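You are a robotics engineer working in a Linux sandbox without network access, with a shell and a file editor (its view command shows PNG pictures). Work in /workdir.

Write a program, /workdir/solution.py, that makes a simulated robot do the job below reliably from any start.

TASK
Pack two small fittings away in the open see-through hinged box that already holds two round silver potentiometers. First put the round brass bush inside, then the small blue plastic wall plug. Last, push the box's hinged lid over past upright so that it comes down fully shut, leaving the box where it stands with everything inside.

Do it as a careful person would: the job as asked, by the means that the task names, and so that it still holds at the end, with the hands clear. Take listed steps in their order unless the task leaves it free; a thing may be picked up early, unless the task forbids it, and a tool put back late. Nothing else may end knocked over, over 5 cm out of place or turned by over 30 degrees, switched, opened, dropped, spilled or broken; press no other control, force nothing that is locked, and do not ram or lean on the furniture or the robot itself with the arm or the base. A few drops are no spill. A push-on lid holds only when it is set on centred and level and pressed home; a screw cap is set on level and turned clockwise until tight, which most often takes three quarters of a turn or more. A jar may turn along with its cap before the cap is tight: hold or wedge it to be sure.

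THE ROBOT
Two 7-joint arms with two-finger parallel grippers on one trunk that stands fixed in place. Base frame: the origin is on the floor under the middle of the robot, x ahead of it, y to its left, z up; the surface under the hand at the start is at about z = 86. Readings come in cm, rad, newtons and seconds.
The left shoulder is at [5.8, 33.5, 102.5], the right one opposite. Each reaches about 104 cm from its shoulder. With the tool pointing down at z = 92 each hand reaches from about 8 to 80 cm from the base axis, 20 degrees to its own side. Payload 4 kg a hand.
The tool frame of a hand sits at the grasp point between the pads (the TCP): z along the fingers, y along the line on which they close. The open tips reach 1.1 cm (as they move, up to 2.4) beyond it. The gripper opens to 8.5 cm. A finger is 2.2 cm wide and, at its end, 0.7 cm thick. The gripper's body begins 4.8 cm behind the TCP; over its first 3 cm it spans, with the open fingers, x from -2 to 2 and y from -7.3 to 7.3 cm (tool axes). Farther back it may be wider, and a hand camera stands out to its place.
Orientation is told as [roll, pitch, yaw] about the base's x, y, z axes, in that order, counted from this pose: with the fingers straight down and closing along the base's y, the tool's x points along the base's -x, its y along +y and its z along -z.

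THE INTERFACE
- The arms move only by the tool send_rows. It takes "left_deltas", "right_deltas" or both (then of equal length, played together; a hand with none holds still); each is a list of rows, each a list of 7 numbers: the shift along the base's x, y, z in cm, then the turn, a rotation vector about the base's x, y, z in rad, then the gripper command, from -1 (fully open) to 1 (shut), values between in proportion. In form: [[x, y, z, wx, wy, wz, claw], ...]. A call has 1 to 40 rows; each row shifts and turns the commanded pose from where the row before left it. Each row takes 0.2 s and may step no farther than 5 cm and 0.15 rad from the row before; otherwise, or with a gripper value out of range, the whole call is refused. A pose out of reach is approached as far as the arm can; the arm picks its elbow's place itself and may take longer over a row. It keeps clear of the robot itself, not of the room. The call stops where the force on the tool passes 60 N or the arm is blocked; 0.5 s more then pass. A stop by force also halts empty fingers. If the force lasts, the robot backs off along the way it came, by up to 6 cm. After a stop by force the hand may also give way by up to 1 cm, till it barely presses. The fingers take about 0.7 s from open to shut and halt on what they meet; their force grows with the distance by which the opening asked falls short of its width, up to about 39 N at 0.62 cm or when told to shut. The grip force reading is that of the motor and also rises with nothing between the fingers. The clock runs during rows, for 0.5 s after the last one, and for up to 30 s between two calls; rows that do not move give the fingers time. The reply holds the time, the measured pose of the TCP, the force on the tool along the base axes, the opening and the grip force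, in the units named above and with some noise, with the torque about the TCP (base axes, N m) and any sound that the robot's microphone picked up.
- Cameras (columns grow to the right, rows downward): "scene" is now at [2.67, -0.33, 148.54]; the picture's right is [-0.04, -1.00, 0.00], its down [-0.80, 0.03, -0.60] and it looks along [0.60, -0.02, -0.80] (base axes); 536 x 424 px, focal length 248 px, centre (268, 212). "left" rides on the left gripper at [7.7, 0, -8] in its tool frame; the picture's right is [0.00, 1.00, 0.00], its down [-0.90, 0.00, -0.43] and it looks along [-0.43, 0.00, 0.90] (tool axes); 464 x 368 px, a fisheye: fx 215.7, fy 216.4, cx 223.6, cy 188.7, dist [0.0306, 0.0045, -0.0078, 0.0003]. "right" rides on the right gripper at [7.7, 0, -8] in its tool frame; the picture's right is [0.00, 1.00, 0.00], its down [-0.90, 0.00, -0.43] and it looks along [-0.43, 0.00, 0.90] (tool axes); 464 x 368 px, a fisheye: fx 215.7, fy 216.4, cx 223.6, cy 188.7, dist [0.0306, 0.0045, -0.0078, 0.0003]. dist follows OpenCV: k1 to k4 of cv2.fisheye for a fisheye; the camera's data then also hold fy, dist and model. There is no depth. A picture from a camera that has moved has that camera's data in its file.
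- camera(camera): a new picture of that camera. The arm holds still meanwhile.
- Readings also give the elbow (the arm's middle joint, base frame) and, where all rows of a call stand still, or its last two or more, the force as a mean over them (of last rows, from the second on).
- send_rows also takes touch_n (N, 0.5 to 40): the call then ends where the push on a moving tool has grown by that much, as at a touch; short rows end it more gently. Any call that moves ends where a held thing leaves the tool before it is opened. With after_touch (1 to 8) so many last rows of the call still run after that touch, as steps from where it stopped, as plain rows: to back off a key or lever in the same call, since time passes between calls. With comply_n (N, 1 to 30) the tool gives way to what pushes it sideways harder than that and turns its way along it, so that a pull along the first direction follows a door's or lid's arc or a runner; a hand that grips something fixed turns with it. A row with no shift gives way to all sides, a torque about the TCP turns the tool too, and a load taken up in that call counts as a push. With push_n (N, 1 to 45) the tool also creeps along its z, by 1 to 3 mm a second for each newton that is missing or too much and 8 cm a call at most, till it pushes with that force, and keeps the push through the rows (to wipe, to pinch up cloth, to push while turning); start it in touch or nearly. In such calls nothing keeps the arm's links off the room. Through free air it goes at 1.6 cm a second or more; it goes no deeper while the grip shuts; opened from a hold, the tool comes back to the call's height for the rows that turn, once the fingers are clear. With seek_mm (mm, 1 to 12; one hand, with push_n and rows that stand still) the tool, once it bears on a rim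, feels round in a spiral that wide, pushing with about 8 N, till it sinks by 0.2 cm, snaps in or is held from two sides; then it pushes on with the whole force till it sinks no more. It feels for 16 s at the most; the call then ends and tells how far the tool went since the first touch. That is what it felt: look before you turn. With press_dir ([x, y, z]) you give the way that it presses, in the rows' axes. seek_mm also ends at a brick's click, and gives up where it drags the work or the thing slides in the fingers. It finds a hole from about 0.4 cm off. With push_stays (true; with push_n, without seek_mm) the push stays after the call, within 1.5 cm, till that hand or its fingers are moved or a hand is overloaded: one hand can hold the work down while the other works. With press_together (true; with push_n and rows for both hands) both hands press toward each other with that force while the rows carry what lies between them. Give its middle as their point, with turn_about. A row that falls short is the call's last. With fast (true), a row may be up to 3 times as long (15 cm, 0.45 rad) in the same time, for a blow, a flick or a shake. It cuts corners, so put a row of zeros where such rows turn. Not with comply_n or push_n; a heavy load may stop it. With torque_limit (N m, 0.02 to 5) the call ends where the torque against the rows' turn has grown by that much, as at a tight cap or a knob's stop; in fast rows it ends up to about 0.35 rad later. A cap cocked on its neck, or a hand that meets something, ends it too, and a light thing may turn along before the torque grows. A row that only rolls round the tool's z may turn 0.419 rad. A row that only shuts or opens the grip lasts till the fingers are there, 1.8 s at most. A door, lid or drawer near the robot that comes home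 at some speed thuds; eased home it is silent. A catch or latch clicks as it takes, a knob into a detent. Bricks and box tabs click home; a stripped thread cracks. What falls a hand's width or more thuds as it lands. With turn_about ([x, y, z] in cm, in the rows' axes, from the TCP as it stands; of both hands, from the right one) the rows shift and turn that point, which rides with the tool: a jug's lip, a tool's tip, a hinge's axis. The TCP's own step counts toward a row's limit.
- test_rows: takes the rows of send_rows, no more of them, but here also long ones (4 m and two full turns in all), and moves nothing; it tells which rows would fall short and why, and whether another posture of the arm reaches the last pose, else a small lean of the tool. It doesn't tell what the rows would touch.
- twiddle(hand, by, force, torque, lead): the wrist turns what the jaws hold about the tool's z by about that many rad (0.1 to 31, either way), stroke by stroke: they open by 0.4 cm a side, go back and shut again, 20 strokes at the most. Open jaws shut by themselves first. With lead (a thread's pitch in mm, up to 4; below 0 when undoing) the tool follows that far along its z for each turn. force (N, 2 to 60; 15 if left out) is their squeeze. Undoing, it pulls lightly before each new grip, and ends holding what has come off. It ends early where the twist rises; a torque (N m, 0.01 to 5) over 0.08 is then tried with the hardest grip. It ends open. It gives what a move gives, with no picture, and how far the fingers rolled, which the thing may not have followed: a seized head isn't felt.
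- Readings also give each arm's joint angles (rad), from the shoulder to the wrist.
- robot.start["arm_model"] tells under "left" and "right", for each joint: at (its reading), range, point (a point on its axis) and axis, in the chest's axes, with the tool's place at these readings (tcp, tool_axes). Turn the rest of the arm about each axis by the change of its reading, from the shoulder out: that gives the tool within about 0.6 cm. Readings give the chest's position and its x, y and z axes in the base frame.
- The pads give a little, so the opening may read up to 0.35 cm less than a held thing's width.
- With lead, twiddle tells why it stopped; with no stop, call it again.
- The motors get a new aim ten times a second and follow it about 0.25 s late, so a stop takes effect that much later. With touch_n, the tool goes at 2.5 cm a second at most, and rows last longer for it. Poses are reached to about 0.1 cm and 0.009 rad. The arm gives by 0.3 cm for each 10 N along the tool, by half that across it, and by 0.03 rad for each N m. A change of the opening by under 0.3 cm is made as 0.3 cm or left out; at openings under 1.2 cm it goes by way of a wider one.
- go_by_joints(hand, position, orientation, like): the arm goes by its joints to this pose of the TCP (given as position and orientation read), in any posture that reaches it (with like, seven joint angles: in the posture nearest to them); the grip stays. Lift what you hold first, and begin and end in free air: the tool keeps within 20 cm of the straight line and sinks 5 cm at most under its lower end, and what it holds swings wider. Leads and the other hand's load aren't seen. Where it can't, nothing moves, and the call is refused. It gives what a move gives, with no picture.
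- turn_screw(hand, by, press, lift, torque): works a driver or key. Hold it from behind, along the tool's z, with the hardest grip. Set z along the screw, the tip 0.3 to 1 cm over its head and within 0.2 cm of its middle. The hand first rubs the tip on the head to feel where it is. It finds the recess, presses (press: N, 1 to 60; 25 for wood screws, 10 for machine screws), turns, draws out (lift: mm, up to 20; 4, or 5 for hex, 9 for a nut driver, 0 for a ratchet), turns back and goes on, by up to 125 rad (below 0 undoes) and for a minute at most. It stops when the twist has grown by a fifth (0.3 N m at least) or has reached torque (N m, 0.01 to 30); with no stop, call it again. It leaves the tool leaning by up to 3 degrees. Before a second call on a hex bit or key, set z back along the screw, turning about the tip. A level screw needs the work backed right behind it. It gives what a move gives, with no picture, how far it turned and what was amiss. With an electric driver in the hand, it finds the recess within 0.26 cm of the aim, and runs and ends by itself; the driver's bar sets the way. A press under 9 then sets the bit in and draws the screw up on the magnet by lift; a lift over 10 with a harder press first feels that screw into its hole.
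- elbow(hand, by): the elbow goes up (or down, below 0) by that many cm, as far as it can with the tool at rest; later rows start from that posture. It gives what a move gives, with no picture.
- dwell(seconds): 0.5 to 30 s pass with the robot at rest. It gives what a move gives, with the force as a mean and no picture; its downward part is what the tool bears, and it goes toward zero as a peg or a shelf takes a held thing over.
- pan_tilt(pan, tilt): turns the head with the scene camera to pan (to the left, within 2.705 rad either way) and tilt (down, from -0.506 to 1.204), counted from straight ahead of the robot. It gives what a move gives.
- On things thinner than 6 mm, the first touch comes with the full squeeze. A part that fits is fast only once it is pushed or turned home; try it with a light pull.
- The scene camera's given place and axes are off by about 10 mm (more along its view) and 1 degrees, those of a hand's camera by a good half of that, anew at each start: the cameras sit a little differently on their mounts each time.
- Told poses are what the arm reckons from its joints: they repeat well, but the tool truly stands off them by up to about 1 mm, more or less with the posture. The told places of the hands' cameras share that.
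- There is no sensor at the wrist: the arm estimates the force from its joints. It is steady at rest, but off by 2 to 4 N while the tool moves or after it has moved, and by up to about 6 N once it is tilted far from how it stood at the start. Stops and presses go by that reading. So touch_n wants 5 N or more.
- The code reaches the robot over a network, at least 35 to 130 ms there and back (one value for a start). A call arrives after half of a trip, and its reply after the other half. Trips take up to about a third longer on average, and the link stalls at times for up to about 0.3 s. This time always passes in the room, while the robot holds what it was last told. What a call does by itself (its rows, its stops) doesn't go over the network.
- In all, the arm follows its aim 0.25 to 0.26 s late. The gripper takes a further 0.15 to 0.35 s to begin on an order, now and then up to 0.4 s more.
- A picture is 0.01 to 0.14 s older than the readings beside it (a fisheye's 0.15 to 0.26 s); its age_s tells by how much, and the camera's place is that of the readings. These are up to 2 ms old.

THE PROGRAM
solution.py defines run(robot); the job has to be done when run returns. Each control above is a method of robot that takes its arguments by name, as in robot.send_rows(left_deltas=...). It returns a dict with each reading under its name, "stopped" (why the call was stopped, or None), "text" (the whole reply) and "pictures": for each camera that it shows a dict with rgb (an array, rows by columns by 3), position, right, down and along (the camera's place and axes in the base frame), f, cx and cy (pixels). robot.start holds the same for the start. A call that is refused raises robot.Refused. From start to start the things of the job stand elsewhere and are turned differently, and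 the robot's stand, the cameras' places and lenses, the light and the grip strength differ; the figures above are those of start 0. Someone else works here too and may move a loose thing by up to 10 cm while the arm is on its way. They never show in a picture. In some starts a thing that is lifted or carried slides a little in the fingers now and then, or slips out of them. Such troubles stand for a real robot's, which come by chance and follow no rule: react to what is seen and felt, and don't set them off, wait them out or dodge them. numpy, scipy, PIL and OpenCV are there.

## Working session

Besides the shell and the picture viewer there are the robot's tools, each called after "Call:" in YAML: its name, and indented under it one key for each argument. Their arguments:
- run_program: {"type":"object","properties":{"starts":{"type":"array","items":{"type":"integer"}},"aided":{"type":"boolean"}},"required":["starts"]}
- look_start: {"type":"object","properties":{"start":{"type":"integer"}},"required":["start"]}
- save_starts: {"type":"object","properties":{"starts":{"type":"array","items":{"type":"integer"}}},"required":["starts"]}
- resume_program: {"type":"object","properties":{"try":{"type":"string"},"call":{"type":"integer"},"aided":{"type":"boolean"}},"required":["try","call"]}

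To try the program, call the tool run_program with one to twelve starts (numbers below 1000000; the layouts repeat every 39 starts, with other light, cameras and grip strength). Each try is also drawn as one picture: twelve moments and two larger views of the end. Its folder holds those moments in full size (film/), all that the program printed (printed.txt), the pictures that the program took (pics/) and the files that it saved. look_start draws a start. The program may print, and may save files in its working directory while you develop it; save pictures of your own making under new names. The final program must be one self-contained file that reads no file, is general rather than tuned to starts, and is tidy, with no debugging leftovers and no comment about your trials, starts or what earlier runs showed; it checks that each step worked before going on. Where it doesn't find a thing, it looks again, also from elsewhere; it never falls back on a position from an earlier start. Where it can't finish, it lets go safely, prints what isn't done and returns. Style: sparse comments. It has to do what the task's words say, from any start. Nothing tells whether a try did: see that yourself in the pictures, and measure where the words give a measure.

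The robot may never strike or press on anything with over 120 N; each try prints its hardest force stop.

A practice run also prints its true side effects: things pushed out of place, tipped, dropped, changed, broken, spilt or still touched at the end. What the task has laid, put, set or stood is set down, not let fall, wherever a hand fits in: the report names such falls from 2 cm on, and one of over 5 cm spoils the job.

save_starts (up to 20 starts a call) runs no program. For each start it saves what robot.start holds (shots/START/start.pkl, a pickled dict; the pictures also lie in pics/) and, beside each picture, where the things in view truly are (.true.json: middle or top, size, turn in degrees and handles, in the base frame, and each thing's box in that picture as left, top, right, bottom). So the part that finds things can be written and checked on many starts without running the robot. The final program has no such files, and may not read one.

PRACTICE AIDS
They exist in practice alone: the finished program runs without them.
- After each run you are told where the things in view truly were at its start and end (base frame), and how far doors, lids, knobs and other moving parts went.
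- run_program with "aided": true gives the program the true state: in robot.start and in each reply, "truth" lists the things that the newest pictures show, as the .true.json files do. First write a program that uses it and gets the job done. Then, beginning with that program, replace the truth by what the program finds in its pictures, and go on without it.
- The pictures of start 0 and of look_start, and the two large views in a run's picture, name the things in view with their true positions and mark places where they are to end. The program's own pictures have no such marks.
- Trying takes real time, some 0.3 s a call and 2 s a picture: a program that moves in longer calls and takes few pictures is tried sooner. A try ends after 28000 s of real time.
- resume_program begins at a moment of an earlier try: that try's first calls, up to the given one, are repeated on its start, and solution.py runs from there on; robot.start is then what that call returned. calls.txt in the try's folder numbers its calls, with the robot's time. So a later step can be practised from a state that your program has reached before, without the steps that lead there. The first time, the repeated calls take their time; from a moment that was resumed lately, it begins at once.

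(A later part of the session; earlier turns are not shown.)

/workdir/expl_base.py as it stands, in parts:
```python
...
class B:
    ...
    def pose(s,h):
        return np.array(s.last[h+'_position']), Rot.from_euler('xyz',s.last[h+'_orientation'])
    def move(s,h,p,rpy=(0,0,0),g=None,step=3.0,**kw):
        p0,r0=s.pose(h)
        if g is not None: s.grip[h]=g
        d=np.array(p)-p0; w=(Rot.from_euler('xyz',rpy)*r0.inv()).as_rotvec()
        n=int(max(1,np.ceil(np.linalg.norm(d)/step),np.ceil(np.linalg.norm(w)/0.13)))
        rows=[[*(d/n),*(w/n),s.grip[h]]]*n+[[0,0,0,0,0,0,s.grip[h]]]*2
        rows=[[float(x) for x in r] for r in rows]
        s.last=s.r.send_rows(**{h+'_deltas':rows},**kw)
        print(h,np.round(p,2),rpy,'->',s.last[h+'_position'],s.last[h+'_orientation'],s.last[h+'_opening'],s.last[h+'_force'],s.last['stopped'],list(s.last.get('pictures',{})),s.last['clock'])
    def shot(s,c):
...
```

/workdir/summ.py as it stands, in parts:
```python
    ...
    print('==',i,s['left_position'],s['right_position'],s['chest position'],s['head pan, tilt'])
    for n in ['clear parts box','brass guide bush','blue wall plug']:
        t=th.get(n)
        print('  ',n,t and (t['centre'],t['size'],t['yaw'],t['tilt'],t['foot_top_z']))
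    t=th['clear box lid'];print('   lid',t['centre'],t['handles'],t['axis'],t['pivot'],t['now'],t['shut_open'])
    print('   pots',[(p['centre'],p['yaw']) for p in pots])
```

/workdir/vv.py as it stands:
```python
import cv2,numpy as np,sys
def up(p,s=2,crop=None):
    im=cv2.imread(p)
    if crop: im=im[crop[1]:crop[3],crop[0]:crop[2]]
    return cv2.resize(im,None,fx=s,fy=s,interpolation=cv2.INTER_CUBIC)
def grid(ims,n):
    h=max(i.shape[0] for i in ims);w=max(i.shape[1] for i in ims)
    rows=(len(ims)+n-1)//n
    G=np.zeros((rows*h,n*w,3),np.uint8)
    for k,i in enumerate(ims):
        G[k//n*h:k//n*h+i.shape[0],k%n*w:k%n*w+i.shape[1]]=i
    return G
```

```bash
cd /workdir; cat > solution.py <<'E'
import numpy as np, pickle
from scipy.spatial.transform import Rotation as Rot
UP=np.array([0,0,1.])
def tip_len(w): return np.sqrt(5.75**2-(w/2-0.57)**2)-3.31
def posture(yaw,lean=0.,toward=0.):
    return Rot.from_rotvec(lean*np.array([np.sin(toward),-np.cos(toward),0]))*Rot.from_rotvec([0,0,yaw])
class Arm:
    def __init__(s,robot,name,log):
        s.robot=robot; s.name=name; s.side=1 if name=='left' else -1; s.log=log
        s.width=8.5; s.read(robot.start); s.sync()
        s.shoulder=np.array([5.8,33.5*s.side,102.5])
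    def read(s,r):
        s.reply=r; s.at=np.array(r[s.name+'_position']); s.turn=Rot.from_euler('xyz',r[s.name+'_orientation']); s.opening=r[s.name+'_opening']
    def sync(s): s.aim,s.aim_turn=s.at.copy(),s.turn
    def home(s,p):
        like=[-0.2,0.3,-0.6,1.35,0.15,1.55,2.6]
        if s.reply[s.name+'_joint angles'][6]<0:
            s.read(s.robot.go_by_joints(hand=s.name,position=list(map(float,p)),orientation=[0,0,0],like=like)); s.sync()
        else: s.go(p,posture(0))
    def send(s,poses,**kw):
        rows=[];p0,r0=s.aim,s.aim_turn
        for p,r in poses:
            rows.append([*map(float,p-p0),*map(float,(r*r0.inv()).as_rotvec()),float(np.clip(1-s.width/4.25,-1,1))]); p0,r0=p,r
        s.read(s.robot.send_rows(**{s.name+'_deltas':rows},**kw))
        s.aim,s.aim_turn=p0,r0
        R=s.reply
        print(s.name,np.round(p0,2),'->',s.at,R[s.name+'_orientation'],s.opening,R[s.name+'_finger_force'],R[s.name+'_force'],R[s.name+'_joint angles'][3:],R['stopped'],R['clock'],[ (k,v) for k,v in R.items() if 'sound' in k or 'heard' in k or 'short' in k])
        if R['stopped'] or np.linalg.norm(s.at-p0)>0.3: s.sync()
        return R['stopped']
    def go(s,p,r=None,step=3.0,**kw):
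        r=s.aim_turn if r is None else r
        d=np.array(p,float)-s.aim; w=(r*s.aim_turn.inv()).as_rotvec()
        n=int(max(1,np.ceil(1.57*np.linalg.norm(d)/step),np.ceil(1.57*np.linalg.norm(w)/0.145)))
        n=min(n,39)
        f=(1-np.cos(np.pi*np.arange(1,n+1)/n))/2
        if 'touch_n' in kw: f=np.arange(1,n+1)/n
        return s.send([(s.aim+k*d,Rot.from_rotvec(k*w)*s.aim_turn) for k in [*f,1]],**kw)
    def tip_to(s,tip,r=None,**kw):
        r=s.aim_turn if r is None else r
        return s.go(np.array(tip)+tip_len(min(s.width,8.5) if s.width>0 else s.opening)*r.apply(UP),r,**kw)
    def tip(s): return s.at-tip_len(s.opening)*s.turn.apply(UP)
    def grip(s,w):
        s.width=w; s.send([(s.aim,s.aim_turn)])
    def span(s,tip,r): return np.linalg.norm(np.array(tip)+33.35*r.apply(UP)-s.shoulder)
    def lean(s,tips,yaw,toward,least=0.):
        for a in np.arange(least,0.8,0.02):
            if all(s.span(t,posture(yaw,a,toward))<71.7 for t in tips): break
        return a
    def look(s,tag):
        r=s.robot.camera(camera=s.name); p=r['pictures'][s.name]
        s.log.append(dict(tag=tag,hand=s.name,pic=p,truth=r.get('truth'),at=s.at,turn=s.turn.as_rotvec(),opening=s.opening)); s.truth=r.get('truth')
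        for t in s.truth:
            KNOWN[t['name']]=t
        return p
KNOWN={}
def T(n): return np.array(KNOWN[n]['centre'])
def run(robot):
    log=[]
    try: job(robot,log)
    finally: pickle.dump(log,open('shots.pkl','wb'))
def job(robot,log):
    for t in robot.start['truth']: KNOWN[t['name']]=t
    arms=[Arm(robot,n,log) for n in('left','right')]
    for a in arms:
        a.home([46,22*a.side,112]); a.look('survey')
    Z=86.
    box=T('clear parts box')*[1,1,0]+[0,0,Z]
    def calib(a):
        a.tip_to(box+[-7,4*a.side,19],posture(0.15*a.side)); a.look('cal0')
        a.tip_to(box+[-4,0,12],posture(0,0.25,0)); a.look('cal1')
        y=np.pi/2*a.side; t=box+[-1,7.7*a.side,12]
        a.tip_to(t,posture(y,a.lean([t],y,0),0)); a.look('cal2')
    def best(pts): return min(arms,key=lambda a:max(a.span(p,posture(0)) for p in pts))
    bush=T('brass guide bush')
    a=best([bush,box]); calib(a)
    drop=box+[-0.9,0,1.6]
    bush=T('brass guide bush')*[1,1,0]+[0,0,Z]
    lean=a.lean([drop+4.5*UP,bush+5*UP],0,0); print('lean',lean)
    r=posture(0,lean,0); yaw=0.3*a.side; rp=posture(yaw,lean,yaw)
    a.tip_to(bush+[0,0,12],posture(yaw,a.lean([bush+12*UP],yaw,yaw),yaw)); a.look('bush0')
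    for i in range(3):
        bush=T('brass guide bush')*[1,1,0]+[0,0,Z]
        a.width=5
        a.tip_to(bush+[0,0,5],rp); a.look('bush1')
        if np.linalg.norm((T('brass guide bush')-bush)[:2])<0.2: break
    h=1.15+1.1*np.sin(lean)
    a.tip_to(bush+[0,0,h+0.2],rp,step=1.5); a.look('bush2')
    a.grip(0); print('tip',a.tip()); a.look('bush_held0')
    h=a.tip()[2]-Z
    a.tip_to(bush+[0,0,h+4.3],step=1.5); a.look('bush_held1')
    a.tip_to(drop*[1,1,0]+[0,0,Z+h+4.3],r,step=2); a.look('bush_held2')
    a.tip_to(drop*[1,1,0]+[0,0,Z+h+0.0],r,step=0.3,touch_n=5); print('tip',a.tip(),h); a.look('bush_down')
    a.grip(a.opening+0.6)
    a.tip_to(a.tip()+[0,0,5],step=1.5); a.look('bush_left')
    print(KNOWN['brass guide bush'])
    a.width=8.5
    a.tip_to(box+[-4,0,12],posture(0,0.25,0)); a.look('bush_in')
    plug=T('blue wall plug')
    b=best([plug,box+[-5,0,0]])
    if b is not a:
        a.go([46,26*a.side,112],posture(0.2*a.side)); a=b; calib(a)
    yaw=np.pi/2*a.side
    plug=T('blue wall plug')*[1,1,0]+[0,0,Z]
    a.tip_to(plug+[0,0,12],posture(yaw,a.lean([plug+12*UP],yaw,0),0)); a.look('plug0')
    for i in range(3):
        plug=T('blue wall plug')*[1,1,0]+[0,0,Z]
        a.width=2
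        rp=posture(yaw,a.lean([plug+3*UP],yaw,0),0)
        a.tip_to(plug+[0,0,3],rp); a.look('plug1')
        if np.linalg.norm((T('blue wall plug')-plug)[:2])<0.2: break
    a.tip_to(plug+[0,0,0.8]); a.tip_to(plug+[0,0,-0.5],step=0.15,touch_n=5); print('tip',a.tip())
    a.go(a.aim+[0,0,0.1]); a.look('plug2')
    a.grip(0); a.look('plug_held0')
    a.tip_to(plug+[0,0,4.6],step=1.5); a.look('plug_held1')
    drop=box+[1.6,0,1.85]
    lean=a.lean([drop+3*UP],yaw,0,0.26); r=posture(yaw,lean,0); ax=r.apply(UP)
    a.tip_to(box+[0,0,4.6],r,step=2); a.look('plug_held2')
    a.tip_to(drop+ax*2.8,r); a.look('plug_held3')
    a.tip_to(drop,r,step=0.3,touch_n=5); a.look('plug_down')
    a.grip(0.9); a.look('plug_rel')
    a.tip_to(drop+ax*10,r,step=1.5); a.width=8.5
    t=box+[-1,7.7*a.side,12]
    a.tip_to(t,posture(yaw,a.lean([t],yaw,0),0)); a.look('plug_in')
    print(KNOWN['brass guide bush'],KNOWN['blue wall plug'])
    b=best([box+[8,0,9]])
    if b is not a:
        a.go([46,26*a.side,112],posture(0.2*a.side)); a=b
    piv=box+[3.1,2*a.side,3.7]
    def edge(th): return piv+6.7*np.array([-np.cos(th),0,np.sin(th)])
    th=np.radians(120)
    lean=a.lean([edge(th)+[2.5,0,2.5]],0,0,0.1); r=posture(0,lean,0); ax=r.apply(UP); ex=r.apply([1,0,0]); print('lean',lean)
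    a.width=0
    a.tip_to(box+[-2,0,13],r)
    a.tip_to(edge(th)+2.2*ex+2.5*UP,r); a.look('lid0')
    a.tip_to(edge(th)+2.2*ex-1.6*ax,r,step=1); a.look('lid1')
    a.send([(edge(np.radians(t))+1.1*ex+(tip_len(0)-1.6+0.5*min(1,(125-t)/30))*ax,r) for t in range(125,60,-3)]); a.look('lid2')
    print(a.reply['text'][-200:], KNOWN['clear box lid'])
    a.tip_to(box+[-4,0,12],posture(0,0.25,0)); a.look('lid3'); print(KNOWN['clear box lid'])
    r=posture(0,a.lean([box+[0,0,6]],0,0),0)
    a.tip_to(box+[-1.5,0,5],r); a.tip_to(box+[-1.5,0,3.2],r,step=0.15,touch_n=5); print('tip',a.tip())
    a.tip_to(box+[-4,0,12]); a.width=8.5; a.go([46,26*a.side,112],posture(0.2*a.side)); a.look('end')
E
```

```text
(no output)
```

Call:
run_program:
  starts: [0]
  aided: true

```text
start 0: the program ran to its end; ended at 107 s after 76 calls; force stops 0; side effects: none; picture: runs/006_start0/film.png
truly, at the start (base frame, cm): brass guide bush middle [56.0, 18.0, 86.9], turned -90.0 degrees; clear parts box middle [57.0, 3.0, 87.8], turned -90.0 degrees; blue wall plug middle [54.0, -13.3, 86.2], turned -90.0 degrees; clear box lid middle [61.8, 3.0, 92.5], turned to 120.0 degrees (shut 0.0, open 120.0); volume potentiometer middle [57.0, -0.1, 87.3], turned -74.0 degrees; volume potentiometer middle [57.0, 6.2, 87.3], turned -90.0 degrees; tape hook middle [49.3, 45.2, 87.2], slid to -0.0 (shut 0.0, open 4.5); tester switch middle [68.9, 19.6, 88.0], turned to -12.0 degrees (shut -12.0, open 12.0); router switch middle [73.6, 2.0, 98.9], turned to -12.0 degrees (shut -12.0, open 12.0); small tape measure middle [51.5, 48.4, 87.3], turned -90.0 degrees; ash practice blank middle [76.0, -20.0, 87.9], turned -90.0 degrees; router battery middle [77.5, 2.0, 105.0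], turned -90.0 degrees; mahogany chip middle [70.0, 34.0, 86.5], turned -75.0 degrees; coil tester middle [74.0, 24.0, 88.1], turned -90.0 degrees; router motor middle [77.5, 2.0, 96.1], slid to -0.0 (shut 0.0, open 2.2); maple brace middle [74.2, -38.0, 86.9], turned -90.0 degrees
truly, at the end (base frame, cm): brass guide bush middle [58.4, 2.7, 87.3], turned -103.0 degrees; clear parts box middle [59.4, 2.3, 87.8], turned -91.0 degrees; blue wall plug middle [61.5, 2.9, 86.6], turned -101.0 degrees; clear box lid middle [59.8, 2.3, 91.5], turned to 32.1 degrees (shut 0.0, open 120.0); tape hook middle [49.3, 45.2, 87.2], slid to -0.0 (shut 0.0, open 4.5); small tape measure middle [51.5, 48.4, 87.3], turned -90.0 degrees; tester switch middle [68.9, 19.6, 88.0], turned to -12.0 degrees (shut -12.0, open 12.0); volume potentiometer middle [59.4, 5.6, 87.3], turned -91.0 degrees; mahogany chip middle [70.0, 34.0, 86.5], turned -75.0 degrees; coil tester middle [74.0, 24.0, 88.1], turned -90.0 degrees; beige wood middle [76.0, -22.4, 89.1], slid to 0.0 (shut 0.0, open 1.2); volume potentiometer middle [59.3, -0.8, 87.3], turned -76.0 degrees; beige wood middle [76.0, -20.8, 89.1], slid to 0.0 (shut 0.0, open 1.2); beige wood middle [76.0, -19.2, 89.1], slid to 0.0 (shut 0.0, open 1.2); beige wood middle [76.0, -17.6, 89.1], slid to 0.0 (shut 0.0, open 1.2); router switch middle [73.6, 2.0, 98.9], turned to -12.0 degrees (shut -12.0, open 12.0)
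truly, parts that move: clear box lid turns from 0 (shut) to 120 (open) degrees: 120 at the start, 32.1 to 120 on the way, 32.1 at the end; tape hook slides from 0 (shut) to 45 (open) mm: -0 at the start, -0 to -0 on the way, -0 at the end; tester switch turns from -12 (shut) to 12 (open) degrees: -12 at the start, -12 to -12 on the way, -12 at the end; router switch turns from -12 (shut) to 12 (open) degrees: -12 at the start, -12 to -12 on the way, -12 at the end; router motor slides from 0 (shut) to 22 (open) mm: -0 at the start, -0 to -0 on the way, -0 at the end; router bit turns from 0 (shut) to 360 (open) degrees: -0 at the start, -0 to -0 on the way, -0 at the end; beige wood slides from 0 (shut) to 12 (open) mm: 0 at the start, 0 to 0 on the way, 0 at the end; potentiometer shaft turns from 0 (shut) to 300 (open) degrees: -0 at the start, -0 to -0 on the way, -0 at the end
 0.222, 1.412, 0.918] None 77.1 []
{'name': 'brass guide bush', 'centre': [56.1, 2.8, 87.3], 'size': [3.5, 3.3, 1.8], 'yaw': -103.0, 'tilt': 0, 'foot_top_z': [86.4, 88.2]} {'name': 'blue wall plug', 'centre': [59.0, 3.0, 86.6], 'size': [4.6, 0.4, 0.5], 'yaw': -101.0, 'tilt': 90, 'foot_top_z': [86.4, 86.8]}
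right [ 46. -26. 112.] -> [ 46.01 -25.94 111.98] [0.003, -0.002, -0.203] 8.48 0.0 [0.4, -1.1, 2.3] [1.354, 0.18, 1.564, 2.592] None 80.9 []
lean 0.1
left [ 54.89   3.   100.11] -> [ 54.87   3.09 100.01] [0.0, -0.098, 0.0] 0.0 31.0 [0.7, 0.8, 0.5] [1.148, 0.501, 1.368, 2.262] None 84.7 []
left [ 65.4    5.   100.62] -> [ 65.35   5.06 100.5 ] [0.0, -0.096, 0.0] 0.0 31.4 [1.3, -0.1, 0.1] [0.679, 0.55, 1.573, 2.485] None 86.6 []
left [65.56  5.   96.53] -> [65.53  5.05 96.49] [0.0, -0.098, 0.0] 0.0 31.5 [0.1, -0.2, 0.3] [0.789, 0.555, 1.461, 2.452] None 88.8 []
left [57.92  5.   97.03] -> [57.92  5.04 96.91] [0.0, -0.098, 0.0] 0.0 31.2 [1.3, 0.3, 0.3] [1.145, 0.518, 1.312, 2.313] None 93.8 []
.02]
left joints allow a turn about the tool's z of: [0.873, -6.109]
chest position: [-0.0, 0.01, 102.47]
chest axes: [[1.0, 0.0, 0.0], [0.0, 1.0, 0.0], [0.0, 0.0, 1.0]]
head pan, tilt: [-0.04, 0.932] {'name': 'clear box lid', 'centre': [58.3, 2.4, 92.3], 'handles': [[56.2, 2.4, 95.1]], 'moves': 'turns', 'axis': [0.03, 1.0, 0.0], 'pivot': [60.2, 2.3, 89.7], 'now': 52.9, 'shut_open': [0.0, 120.0]}
left [ 52.4    3.   100.34] -> [ 52.41   3.09 100.28] [0.0, -0.25, -0.005] 0.0 31.5 [0.2, 0.3, 1.3] [1.4, 0.565, 1.162, 2.133] None 95.4 []
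{'name': 'clear box lid', 'centre': [58.3, 2.4, 92.3], 'handles': [[56.0, 2.4, 95.0]], 'moves': 'turns', 'axis': [0.03, 1.0, 0.0], 'pivot': [60.2, 2.3, 89.7], 'now': 51.0, 'shut_open': [0.0, 120.0]}
left [55.5   3.   93.41] -> [55.43  3.09 93.35] [0.001, -0.002, -0.007] 0.0 31.3 [0.1, 0.3, 0.4] [1.143, 0.487, 1.33, 2.293] None 97.0 []
left [55.5   3.   91.61] -> [55.45  3.05 92.02] [0.0, -0.007, -0.007] 0.0 28.9 [-0.4, 0.0, 0.2] [1.173, 0.497, 1.29, 2.281] stopped in row 20 (left hand): the force on the tool changed by as much as was asked; the commanded pose now lies on the row's line, as far along as the tool got 101.7 []
tip [55.4668812   3.04988183 89.60838101]
left [ 52.98   3.   100.41] -> [ 52.97   3.04 100.4 ] [0.0, -0.007, -0.007] 0.0 31.2 [-0.8, 0.1, 0.2] [1.101, 0.445, 1.457, 2.292] None 103.4 []
left [ 46.  26. 112.] -> [ 45.98  25.98 111.93] [0.0, 0.0, 0.199] 8.51 0.0 [0.1, -0.2, -0.8] [1.354, 0.195, 1.567, 2.58] None 107.0 []
```

```bash
cd /workdir; cut -c1-260 $(ls -d runs/* | tail -1)/printed.txt
```

```text
left [ 46.  22. 112.] -> [ 46.02  21.94 111.97] [-0.002, 0.0, 0.0] 8.51 0.1 [-1.3, -0.2, 0.0] [1.323, 0.26, 1.587, 2.628] None 1.6 []
right [ 46. -22. 112.] -> [ 46.01 -22.02 112.04] [0.0, 0.002, 0.0] 8.51 0.0 [0.8, 1.9, 1.9] [1.319, 0.241, 1.587, 2.648] None 3.0 []
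left [ 50.     7.   106.11] -> [ 49.96   6.97 106.14] [-0.002, -0.002, 0.151] 8.51 0.1 [-0.7, 0.2, 0.1] [1.147, 0.394, 1.541, 2.169] None 5.6 []
left [52.73  3.   99.07] -> [52.65  2.99 99.09] [0.003, -0.252, 0.0] 8.51 0.1 [1.1, -0.2, 1.4] [1.41, 0.618, 1.155, 2.086] None 7.4 []
left [56.   10.7  99.11] -> [55.89 10.67 99.11] [-0.002, -0.002, 1.567] 8.51 0.0 [0.4, 0.7, 0.6] [1.18, 0.239, 1.363, 0.988] None 11.8 []
lean 0.0
left [56.   18.   99.11] -> [55.94 17.95 99.1 ] [-0.003, 0.0, 0.3] 8.51 0.1 [0.0, -0.4, -1.2] [1.279, 0.407, 1.358, 2.244] None 15.4 []
left [56.   18.   93.11] -> [55.89 17.95 93.11] [0.0, 0.002, 0.3] 5.05 0.1 [-1.3, -1.9, -0.1] [1.391, 0.443, 1.208, 2.206] None 17.0 []
left [65.   18.3  93.11] -> [64.89 18.31 93.09] [0.0, 0.002, 0.3] 5.05 0.1 [0.2, 0.0, -0.1] [0.998, 0.483, 1.391, 2.325] None 18.8 []
left [65.   18.3  89.46] -> [64.94 18.23 89.44] [0.0, 0.002, 0.3] 5.05 0.1 [-0.9, 1.5, 1.2] [1.059, 0.497, 1.306, 2.306] None 20.4 []
left [65.   18.3  89.46] -> [64.93 18.23 89.55] [-0.002, 0.0, 0.3] 2.41 38.8 [0.6, 0.2, 3.1] [1.059, 0.497, 1.306, 2.306] None 21.8 []
tip [64.93142135 18.22540516 87.14517542]
left [65.   18.3  93.85] -> [64.98 18.25 93.86] [0.0, 0.002, 0.3] 2.41 38.9 [0.6, -0.3, -0.7] [0.979, 0.478, 1.41, 2.332] None 23.6 []
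left [56.1   3.   93.85] -> [56.04  3.01 93.87] [0.004, -0.002, 0.002] 2.41 38.7 [0.0, 0.2, -0.2] [1.105, 0.508, 1.365, 2.285] None 27.2 []
left [56.1   3.   89.55] -> [56.06  2.9  89.97] [0.004, 0.0, 0.002] 2.41 39.0 [0.6, -1.1, 2.5] [1.168, 0.529, 1.274, 2.262] stopped in row 23 (left hand): the force on the tool changed by as much as was asked; the commanded pose now lies on the row's line, as 
tip [56.05998076  2.90961927 87.56518984] 1.145175415878228
left [56.06  2.9  89.97] -> [56.06  2.9  89.97] [0.004, 0.0, 0.002] 3.0 0.0 [0.6, -1.1, 2.1] [1.168, 0.529, 1.274, 2.262] None 33.6 []
left [56.06  2.9  94.97] -> [56.06  2.99 94.94] [0.004, 0.0, 0.002] 3.0 0.1 [0.8, -0.4, 0.6] [1.082, 0.501, 1.391, 2.292] None 35.5 []
{'name': 'brass guide bush', 'centre': [56.1, 3.0, 87.3], 'size': [3.5, 3.3, 1.8], 'yaw': -106.0, 'tilt': 0, 'foot_top_z': [86.4, 88.2]}
left [52.73  3.   99.07] -> [52.71  3.08 99.05] [-0.003, -0.246, 0.002] 8.48 0.2 [-0.7, 0.9, -1.0] [1.412, 0.588, 1.141, 2.108] None 37.4 []
left [ 46.  26. 112.] -> [ 45.96  26.09 111.93] [-0.002, 0.0, 0.197] 8.48 0.0 [0.1, -2.5, 0.4] [1.354, 0.197, 1.567, 2.583] None 41.2 []
right [ 50.    -1.   106.11] -> [ 49.94  -0.97 106.17] [0.0, -0.002, -0.148] 8.51 0.1 [-0.4, -1.9, 2.4] [0.998, 0.412, 1.6, 2.105] None 44.4 []
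right [52.73  3.   99.07] -> [52.62  3.01 99.16] [-0.002, -0.248, 0.005] 8.51 0.1 [0.0, 0.6, 0.4] [1.255, 0.621, 1.229, 2.049] None 46.2 []
right [56.   -4.7  99.11] -> [55.94 -4.71 99.13] [0.0, 0.0, -1.567] 8.51 0.1 [-0.3, -1.4, 1.7] [1.047, 0.234, 1.422, 0.913] None 50.6 []
right [ 54.   -13.3   99.11] -> [ 53.95 -13.3   99.12] [0.0, 0.0, -1.569] 8.51 0.1 [0.8, -1.4, 1.5] [1.297, 0.206, 1.311, 1.026] None 52.4 []
right [ 54.   -13.3   91.42] -> [ 53.87 -13.28  91.42] [-0.003, -0.002, -1.569] 1.95 0.1 [1.3, -1.2, 0.3] [1.435, 0.236, 1.112, 0.997] None 54.2 []
right [ 54.   -13.3   89.22] -> [ 53.92 -13.26  89.25] [-0.004, -0.002, -1.567] 1.95 0.1 [-0.8, -1.6, 0.5] [1.464, 0.246, 1.056, 0.988] None 55.4 []
right [ 54.   -13.3   87.92] -> [ 53.96 -13.3   88.38] [-0.004, -0.002, -1.569] 1.95 0.0 [-0.4, 0.0, 2.4] [1.475, 0.251, 1.035, 0.986] stopped in row 13 (right hand): the force on the tool changed by as much as was asked; the commanded pose now lies on the row
tip [ 53.95030588 -13.30486882  85.95430503]
right [ 53.96 -13.3   88.48] -> [ 54.   -13.26  88.46] [-0.003, -0.002, -1.567] 1.95 0.0 [0.1, -0.1, 2.1] [1.475, 0.251, 1.037, 0.986] None 59.6 []
right [ 53.96 -13.3   88.48] -> [ 54.   -13.26  88.48] [-0.004, -0.002, -1.569] 0.43 35.4 [0.2, 0.0, 2.2] [1.473, 0.251, 1.037, 0.986] None 61.0 []
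right [ 54.01 -13.3   93.03] -> [ 53.97 -13.3   93.03] [-0.004, 0.0, -1.567] 0.43 35.3 [-0.6, -0.8, 0.0] [1.408, 0.23, 1.152, 1.005] None 62.8 []
right [56.38  3.   92.95] -> [56.29  3.01 92.91] [0.262, 0.002, -1.571] 0.43 35.3 [0.6, -1.3, 0.9] [1.281, 0.408, 1.012, 0.632] None 66.2 []
right [57.26  3.   92.9 ] -> [57.19  2.97 92.86] [0.262, 0.002, -1.573] 0.43 35.3 [-1.6, 0.2, 0.7] [1.253, 0.407, 1.023, 0.646] None 67.2 []
right [57.98  3.   90.2 ] -> [58.01  2.99 90.22] [0.262, 0.002, -1.573] 0.43 35.8 [-0.3, -1.8, 1.1] [1.265, 0.419, 0.97, 0.639] None 71.0 []
right [57.98  3.   90.2 ] -> [57.96  3.02 90.32] [0.262, 0.002, -1.573] 0.96 0.1 [-0.5, -2.1, 4.1] [1.264, 0.419, 0.972, 0.639] None 72.3 []
right [55.4   3.   99.87] -> [55.39  3.05 99.89] [0.263, 0.002, -1.573] 0.99 0.2 [0.4, 0.8, 1.2] [1.178, 0.379, 1.18, 0.674] None 75.3 []
right [56.   -4.7  99.11] -> [56.   -4.69 99.08] [0.002, 0.005, -1.571] 8.48 0.0 [1.5, -1.1, 3.4] [1.054, 0.222, 1.412, 0.918] None 77.1 []
{'name': 'brass guide bush', 'centre': [56.1, 2.8, 87.3], 'size': [3.5, 3.3, 1.8], 'yaw': -103.0, 'tilt': 0, 'foot_top_z': [86.4, 88.2]} {'name': 'blue wall plug', 'centre': [59.0, 3.0, 86.6], 'size': [4.6, 0.4, 0.5], 'yaw': -101.0, 'tilt': 90, 'foot_top_z': [
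right [ 46. -26. 112.] -> [ 46.01 -25.94 111.98] [0.003, -0.002, -0.203] 8.48 0.0 [0.4, -1.1, 2.3] [1.354, 0.18, 1.564, 2.592] None 80.9 []
lean 0.1
left [ 54.89   3.   100.11] -> [ 54.87   3.09 100.01] [0.0, -0.098, 0.0] 0.0 31.0 [0.7, 0.8, 0.5] [1.148, 0.501, 1.368, 2.262] None 84.7 []
left [ 65.4    5.   100.62] -> [ 65.35   5.06 100.5 ] [0.0, -0.096, 0.0] 0.0 31.4 [1.3, -0.1, 0.1] [0.679, 0.55, 1.573, 2.485] None 86.6 []
left [65.56  5.   96.53] -> [65.53  5.05 96.49] [0.0, -0.098, 0.0] 0.0 31.5 [0.1, -0.2, 0.3] [0.789, 0.555, 1.461, 2.452] None 88.8 []
left [57.92  5.   97.03] -> [57.92  5.04 96.91] [0.0, -0.098, 0.0] 0.0 31.2 [1.3, 0.3, 0.3] [1.145, 0.518, 1.312, 2.313] None 93.8 []
.02]
left joints allow a turn about the tool's z of: [0.873, -6.109]
chest position: [-0.0, 0.01, 102.47]
chest axes: [[1.0, 0.0, 0.0], [0.0, 1.0, 0.0], [0.0, 0.0, 1.0]]
head pan, tilt: [-0.04, 0.932] {'name': 'clear box lid', 'centre': [58.3, 2.4, 92.3], 'handles': [[56.2, 2.4, 95.1]], 'moves': 'turns', 'axis': [0.03, 1.0, 0.0], 'pivot': [60.2, 2.3, 89.7], 'now': 52.9, 'shut_open': [0.0, 120.0]}
left [ 52.4    3.   100.34] -> [ 52.41   3.09 100.28] [0.0, -0.25, -0.005] 0.0 31.5 [0.2, 0.3, 1.3] [1.4, 0.565, 1.162, 2.133] None 95.4 []
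{'name': 'clear box lid', 'centre': [58.3, 2.4, 92.3], 'handles': [[56.0, 2.4, 95.0]], 'moves': 'turns', 'axis': [0.03, 1.0, 0.0], 'pivot': [60.2, 2.3, 89.7], 'now': 51.0, 'shut_open': [0.0, 120.0]}
left [55.5   3.   93.41] -> [55.43  3.09 93.35] [0.001, -0.002, -0.007] 0.0 31.3 [0.1, 0.3, 0.4] [1.143, 0.487, 1.33, 2.293] None 97.0 []
left [55.5   3.   91.61] -> [55.45  3.05 92.02] [0.0, -0.007, -0.007] 0.0 28.9 [-0.4, 0.0, 0.2] [1.173, 0.497, 1.29, 2.281] stopped in row 20 (left hand): the force on the tool changed by as much as was asked; the commanded pose now lies on the row's line, as 
tip [55.4668812   3.04988183 89.60838101]
left [ 52.98   3.   100.41] -> [ 52.97   3.04 100.4 ] [0.0, -0.007, -0.007] 0.0 31.2 [-0.8, 0.1, 0.2] [1.101, 0.445, 1.457, 2.292] None 103.4 []
left [ 46.  26. 112.] -> [ 45.98  25.98 111.93] [0.0, 0.0, 0.199] 8.51 0.0 [0.1, -0.2, -0.8] [1.354, 0.195, 1.567, 2.58] None 107.0 []
```

```bash
cd /workdir; cat > tr.py <<'E'
import pickle,sys,glob
d=sys.argv[1] if len(sys.argv)>1 else sorted(glob.glob('runs/*'))[-1]
for s in pickle.load(open(d+'/shots.pkl','rb')):
    T={t['name']:t for t in s['truth'] or []}
    f=lambda n:(T[n]['centre'],T[n]['yaw'],T[n]['tilt']) if n in T else '-'
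    print(s['tag'],s['hand'][0],'box',f('clear parts box'),'bush',f('brass guide bush'),'plug',f('blue wall plug'),'lid',T.get('clear box lid',{}).get('now'))
E
python3 tr.py | tail -22; python3 -c "
from vv import *
import pickle
S=pickle.load(open('runs/006_start0/shots.pkl','rb'))
tags=['bush_held1','bush_held2','bush_down','bush_in','plug2','plug_held1','plug_down','plug_rel','plug_in','lid1','lid2','lid3']
ims=[cv2.resize(s['pic']['rgb'][110:330,100:360,::-1],None,fx=1.5,fy=1.5,interpolation=cv2.INTER_CUBIC) for s in S if s['tag'] in tags]
cv2.imwrite('v/a.png',grid(ims,4))
"
```

```text
bush_held2 l box ([57.1, 2.5, 87.8], -94.0, 0) bush ([56.1, 3.0, 91.2], -106.0, 0) plug ([54.0, -13.3, 86.2], -90.0, 0) lid 120.0
bush_down l box ([57.1, 2.5, 87.8], -94.0, 0) bush ([56.1, 3.0, 87.3], -106.0, 0) plug ([54.0, -13.3, 86.2], -90.0, 0) lid 120.0
bush_left l box ([57.1, 2.5, 87.8], -94.0, 0) bush ([56.1, 3.0, 87.3], -106.0, 0) plug ([54.0, -13.3, 86.2], -90.0, 0) lid 120.0
bush_in l box ([57.1, 2.5, 87.8], -94.0, 0) bush ([56.1, 3.0, 87.3], -106.0, 0) plug ([54.0, -13.3, 86.2], -90.0, 0) lid 120.0
cal0 r box ([57.1, 2.5, 87.8], -94.0, 0) bush ([56.1, 3.0, 87.3], -106.0, 0) plug ([54.0, -13.3, 86.2], -90.0, 0) lid 120.0
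cal1 r box ([57.1, 2.5, 87.8], -94.0, 0) bush ([56.1, 3.0, 87.3], -106.0, 0) plug ([54.0, -13.3, 86.2], -90.0, 0) lid 120.0
cal2 r box ([57.1, 2.5, 87.8], -94.0, 0) bush ([56.1, 3.0, 87.3], -106.0, 0) plug ([54.0, -13.3, 86.2], -90.0, 0) lid 120.0
plug0 r box ([57.1, 2.5, 87.8], -94.0, 0) bush ([56.1, 3.0, 87.3], -106.0, 0) plug ([54.0, -13.3, 86.2], -90.0, 0) lid 120.0
plug1 r box ([57.1, 2.5, 87.8], -94.0, 0) bush ([56.1, 3.0, 87.3], -106.0, 0) plug ([54.0, -13.3, 86.2], -90.0, 0) lid 120.0
plug2 r box ([57.1, 2.5, 87.8], -94.0, 0) bush ([56.1, 3.0, 87.3], -106.0, 0) plug ([54.0, -13.3, 86.2], -90.0, 0) lid 120.0
plug_held0 r box ([57.1, 2.5, 87.8], -94.0, 0) bush ([56.1, 3.0, 87.3], -106.0, 0) plug ([54.0, -13.3, 86.3], -90.0, 3) lid 120.0
plug_held1 r box ([57.1, 2.5, 87.8], -94.0, 0) bush ([56.1, 3.0, 87.3], -106.0, 0) plug ([54.0, -13.3, 90.8], -90.0, 3) lid 120.0
plug_held2 r box ([57.1, 2.5, 87.8], -94.0, 0) bush ([56.1, 3.0, 87.3], -106.0, 0) plug ([57.0, 3.0, 90.8], -90.0, 18) lid 120.0
plug_held3 r box ([57.1, 2.5, 87.8], -94.0, 0) bush ([56.1, 3.0, 87.3], -106.0, 0) plug ([57.9, 3.0, 90.7], -90.0, 18) lid 120.0
plug_down r box ([57.1, 2.5, 87.8], -94.0, 0) bush ([56.1, 3.0, 87.3], -106.0, 0) plug ([58.7, 3.0, 88.1], -90.0, 18) lid 120.0
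plug_rel r box ([57.2, 2.5, 87.8], -93.0, 0) bush ([56.2, 3.0, 87.3], -106.0, 0) plug ([59.2, 3.1, 86.6], -102.0, 90) lid 120.0
plug_in r box ([57.1, 2.4, 87.8], -92.0, 0) bush ([56.1, 2.8, 87.3], -103.0, 0) plug ([59.0, 3.0, 86.6], -101.0, 90) lid 120.0
lid0 l box ([57.1, 2.4, 87.8], -92.0, 0) bush ([56.1, 2.8, 87.3], -103.0, 0) plug ([59.0, 3.0, 86.6], -101.0, 90) lid 120.0
lid1 l box ([57.1, 2.4, 87.8], -92.0, 0) bush ([56.1, 2.8, 87.3], -103.0, 0) plug ([59.0, 3.0, 86.6], -101.0, 90) lid 120.0
lid2 l box ([57.1, 2.4, 87.8], -92.0, 0) bush ([56.1, 2.8, 87.3], -103.0, 0) plug ([59.0, 3.0, 86.6], -101.0, 90) lid 52.9
lid3 l box ([57.1, 2.4, 87.8], -92.0, 0) bush ([56.1, 2.8, 87.3], -103.0, 0) plug ([59.0, 3.0, 86.6], -101.0, 90) lid 51.0
end l box ([59.4, 2.3, 87.8], -91.0, 0) bush ([58.4, 2.7, 87.3], -103.0, 0) plug ([61.5, 2.9, 86.6], -101.0, 90) lid 32.1
```

View /workdir/v/a.png

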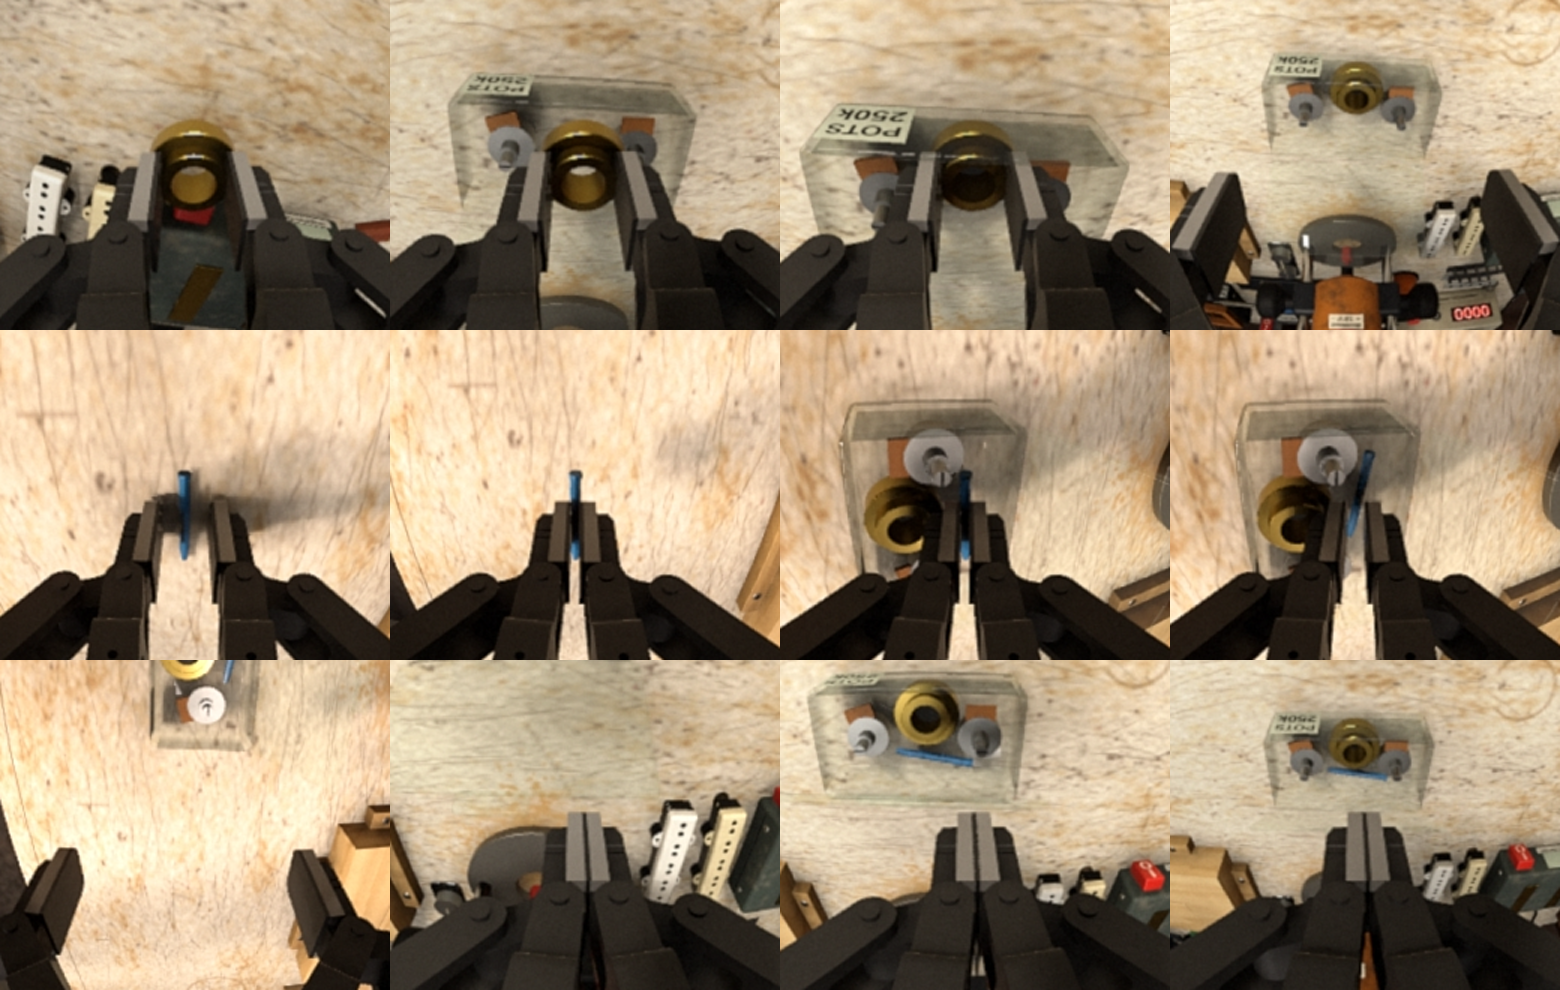

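```bash
cd /workdir; cp solution.py aided1.py; python3 - <<'E'
s=open('aided1.py').read()
s=s[:s.index('def job(')]
s+='''
def job(robot,log):
    for t in robot.start['truth']: KNOWN[t['name']]=t
    a=Arm(robot,'left',log); Z=86.
    def st(tag):
        a.look(tag); print('##',tag,a.tip().round(2),[(KNOWN[n]['centre'],KNOWN[n].get('yaw')) for n in ('clear parts box','brass guide bush')],KNOWN['clear box lid']['now'])
    box=T('clear parts box')*[1,1,0]+[0,0,Z]
    a.width=0
    a.tip_to(box+[0,0,10],posture(0)); st('x')
    a.tip_to(box+[0,0,2.6]); 
    for u in (-1.3,-1.5,-1.7,-1.9,-2.1,-2.3): a.tip_to(box+[u,0,2.6]); st('front')
    for u in (0.7,0.9,1.1,1.3,1.5,1.7,1.9): a.tip_to(box+[u,0,2.6]); st('back')
    box=T('clear parts box')*[1,1,0]+[0,0,Z]
    a.tip_to(box+[0,0,2.6]);a.tip_to(box+[0,0,10]); a.tip_to(box+[0,0,10],posture(np.pi/2)); a.tip_to(box+[-0.5,0,1.6])
    for u in (-1.5,-1.7,-1.9,-2.1,-2.3): a.tip_to(box+[u,0,1.6]); st('front closing')
    box=T('clear parts box')*[1,1,0]+[0,0,Z]
    a.tip_to(box+[0,0,1.6]); a.tip_to(box+[0,0,12]); a.tip_to(box+[0,0,12],posture(0))
    piv=box+[3.1,0,3.7]
    def edge(th): return piv+6.7*np.array([-np.cos(th),0,np.sin(th)])
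    th=np.radians(120); r=posture(0,0.1,0); ax=r.apply(UP); ex=r.apply([1,0,0])
    a.tip_to(edge(th)+2.2*ex+2.5*UP,r)
    a.tip_to(edge(th)+2.2*ex-1.6*ax,r,step=1)
    a.send([(edge(np.radians(t))+1.1*ex+(tip_len(0)-1.6)*ax,r) for t in range(125,109,-3)]); st('110')
    a.send([(edge(np.radians(t))+1.1*ex+(tip_len(0)-1.6)*ax,r) for t in range(110,69,-4)]); st('70')
    a.go(a.aim+[1,0,1])
    for i in range(8):
        r_=robot.dwell(seconds=4); st('dwell'); print([l for l in r_['text'].split('\\n') if not l.startswith(('left','right','chest','head'))])
'''
open('solution.py','w').write(s)
E
```

```text
(no output)
```

Call:
run_program:
  starts: [39]
  aided: true

```text
start 39: the program ran to its end; ended at 88 s after 69 calls; force stops 0; side effects: none; picture: runs/007_start39/film.png
truly, at the start (base frame, cm): brass guide bush middle [56.0, 18.0, 86.9], turned -90.0 degrees; clear parts box middle [57.0, 3.0, 87.8], turned -90.0 degrees; blue wall plug middle [54.0, -13.3, 86.2], turned -90.0 degrees; clear box lid middle [61.8, 3.0, 92.5], turned to 120.0 degrees (shut 0.0, open 120.0); volume potentiometer middle [57.0, -0.1, 87.3], turned -74.0 degrees; volume potentiometer middle [57.0, 6.2, 87.3], turned -90.0 degrees; router switch middle [73.6, 2.0, 98.9], turned to -12.0 degrees (shut -12.0, open 12.0); router battery middle [77.5, 2.0, 105.0], turned -90.0 degrees; tape hook middle [49.3, 45.2, 87.2], slid to -0.0 (shut 0.0, open 4.5)
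truly, at the end (base frame, cm): brass guide bush middle [56.0, 18.0, 86.9], turned -90.0 degrees; clear parts box middle [56.4, 2.9, 87.8], turned -89.0 degrees; blue wall plug middle [54.0, -13.3, 86.2], turned -90.0 degrees; clear box lid middle [58.1, 3.0, 92.6], turned to 62.6 degrees (shut 0.0, open 120.0); potentiometer shaft middle [56.7, 0.0, 88.7], turned to 0.0 degrees (shut 0.0, open 300.0); potentiometer shaft middle [56.7, 6.1, 88.7], turned to 0.0 degrees (shut 0.0, open 300.0); volume potentiometer middle [56.4, -0.1, 87.3], turned -74.0 degrees; volume potentiometer middle [56.4, 6.1, 87.3], turned -89.0 degrees; router switch middle [73.6, 2.0, 98.9], turned to -12.0 degrees (shut -12.0, open 12.0); router motor middle [77.5, 2.0, 96.1], slid to -0.0 (shut 0.0, open 2.2); white spare pickup middle [74.5, 11.5, 87.0], turned -3.0 degrees; cordless plunge router middle [77.5, 2.0, 92.0], turned -90.0 degrees; tester switch middle [68.9, 19.6, 88.0], turned to -12.0 degrees (shut -12.0, open 12.0); cream spare pickup middle [74.5, 15.5, 87.0], turned 2.0 degrees; coil tester middle [74.0, 24.0, 88.1], turned -90.0 degrees; wired control plate middle [83.2, -6.2, 86.8], turned 0.0 degrees
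truly, parts that move: clear box lid turns from 0 (shut) to 120 (open) degrees: 120 at the start, 62.6 to 120 on the way, 62.6 at the end; router switch turns from -12 (shut) to 12 (open) degrees: -12 at the start, -12 to -12 on the way, -12 at the end; tape hook slides from 0 (shut) to 45 (open) mm: -0 at the start, -0 to -0 on the way, -0 at the end; router motor slides from 0 (shut) to 22 (open) mm: -0 at the start, -0 to -0 on the way, -0 at the end; tester switch turns from -12 (shut) to 12 (open) degrees: -12 at the start, -12 to -12 on the way, -12 at the end; potentiometer shaft turns from 0 (shut) to 300 (open) degrees: -0 at the start, -0 to -0 on the way, 0 at the end; potentiometer shaft turns from 0 (shut) to 300 (open) degrees: -0 at the start, -0 to -0 on the way, 0 at the end; potentiometer shaft turns from 0 (shut) to 300 (open) degrees: 0 at the start, 0 to 0 on the way, 0 at the end
07  2.88 87.58] [([56.6, 2.9, 87.8], -89.0), ([56.0, 18.0, 86.9], -90.0)] 120.0
left [54.9   2.9  90.01] -> [54.87  2.91 89.97] [0.004, 0.002, 1.569] 0.0 31.1 [-0.2, 0.6, -1.1] [1.241, -0.272, 1.192, 1.211] None 33.7 []
## front closing [54.86  2.91 87.56] [([56.4, 2.9, 87.8], -89.0), ([56.0, 18.0, 86.9], -90.0)] 120.0
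left [56.4   2.9  90.01] -> [56.41  2.95 89.99] [0.005, 0.002, 1.569] 0.0 31.4 [-0.5, -1.1, -1.4] [1.178, -0.274, 1.222, 1.218] None 34.7 []
left [ 56.4    2.9  100.41] -> [ 56.4    2.98 100.41] [0.004, 0.002, 1.569] 0.0 30.9 [0.0, -0.6, -0.9] [0.967, -0.234, 1.494, 1.175] None 36.7 []
left [ 56.4    2.9  100.41] -> [ 56.39   2.89 100.42] [0.0, -0.004, 0.005] 0.0 30.9 [0.5, -0.3, -1.8] [0.963, -0.019, 1.47, 2.611] None 41.0 []
left [ 64.8    2.9  100.62] -> [ 64.8    2.96 100.53] [0.005, -0.098, 0.004] 0.0 31.6 [-0.7, -0.6, -0.8] [0.658, 0.017, 1.536, 2.658] None 42.8 []
left [64.96  2.9  96.53] -> [64.94  2.95 96.52] [0.004, -0.099, 0.004] 0.0 31.5 [-0.1, 0.2, -0.1] [0.773, 0.024, 1.412, 2.651] None 45.0 []
left [62.81  2.9  96.91] -> [62.83  2.89 96.96] [0.004, -0.099, 0.002] 0.0 31.4 [0.0, 1.1, -0.8] [0.883, 0.007, 1.365, 2.644] None 46.7 []
## 110 [63.07  2.9  94.56] [([56.4, 2.9, 87.8], -89.0), ([56.0, 18.0, 86.9], -90.0)] 107.3
left [58.22  2.9  96.91] -> [58.24  2.89 96.86] [0.004, -0.099, 0.002] 0.0 31.3 [-0.5, -0.2, 0.0] [1.1, 0.024, 1.262, 2.595] None 49.5 []
## 70 [58.48  2.9  94.46] [([56.4, 2.9, 87.8], -89.0), ([56.0, 18.0, 86.9], -90.0)] 62.6
left [59.22  2.9  97.91] -> [59.19  2.93 97.9 ] [0.004, -0.099, 0.004] 0.0 31.7 [-1.4, 0.5, -2.8] [1.035, 0.024, 1.311, 2.606] None 50.6 []
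## dwell [59.43  2.94 95.5 ] [([56.4, 2.9, 87.8], -89.0), ([56.0, 18.0, 86.9], -90.0)] 62.6
['clock: 55.1']
## dwell [59.43  2.94 95.5 ] [([56.4, 2.9, 87.8], -89.0), ([56.0, 18.0, 86.9], -90.0)] 62.6
['clock: 59.8']
## dwell [59.43  2.94 95.5 ] [([56.4, 2.9, 87.8], -89.0), ([56.0, 18.0, 86.9], -90.0)] 62.6
['clock: 64.4']
## dwell [59.43  2.94 95.5 ] [([56.4, 2.9, 87.8], -89.0), ([56.0, 18.0, 86.9], -90.0)] 62.6
['clock: 69.0']
## dwell [59.43  2.94 95.5 ] [([56.4, 2.9, 87.8], -89.0), ([56.0, 18.0, 86.9], -90.0)] 62.6
['clock: 73.6']
## dwell [59.43  2.94 95.5 ] [([56.4, 2.9, 87.8], -89.0), ([56.0, 18.0, 86.9], -90.0)] 62.6
['clock: 78.2']
## dwell [59.43  2.94 95.5 ] [([56.4, 2.9, 87.8], -89.0), ([56.0, 18.0, 86.9], -90.0)] 62.6
['clock: 82.8']
## dwell [59.43  2.94 95.5 ] [([56.4, 2.9, 87.8], -89.0), ([56.0, 18.0, 86.9], -90.0)] 62.6
['clock: 87.5']
```

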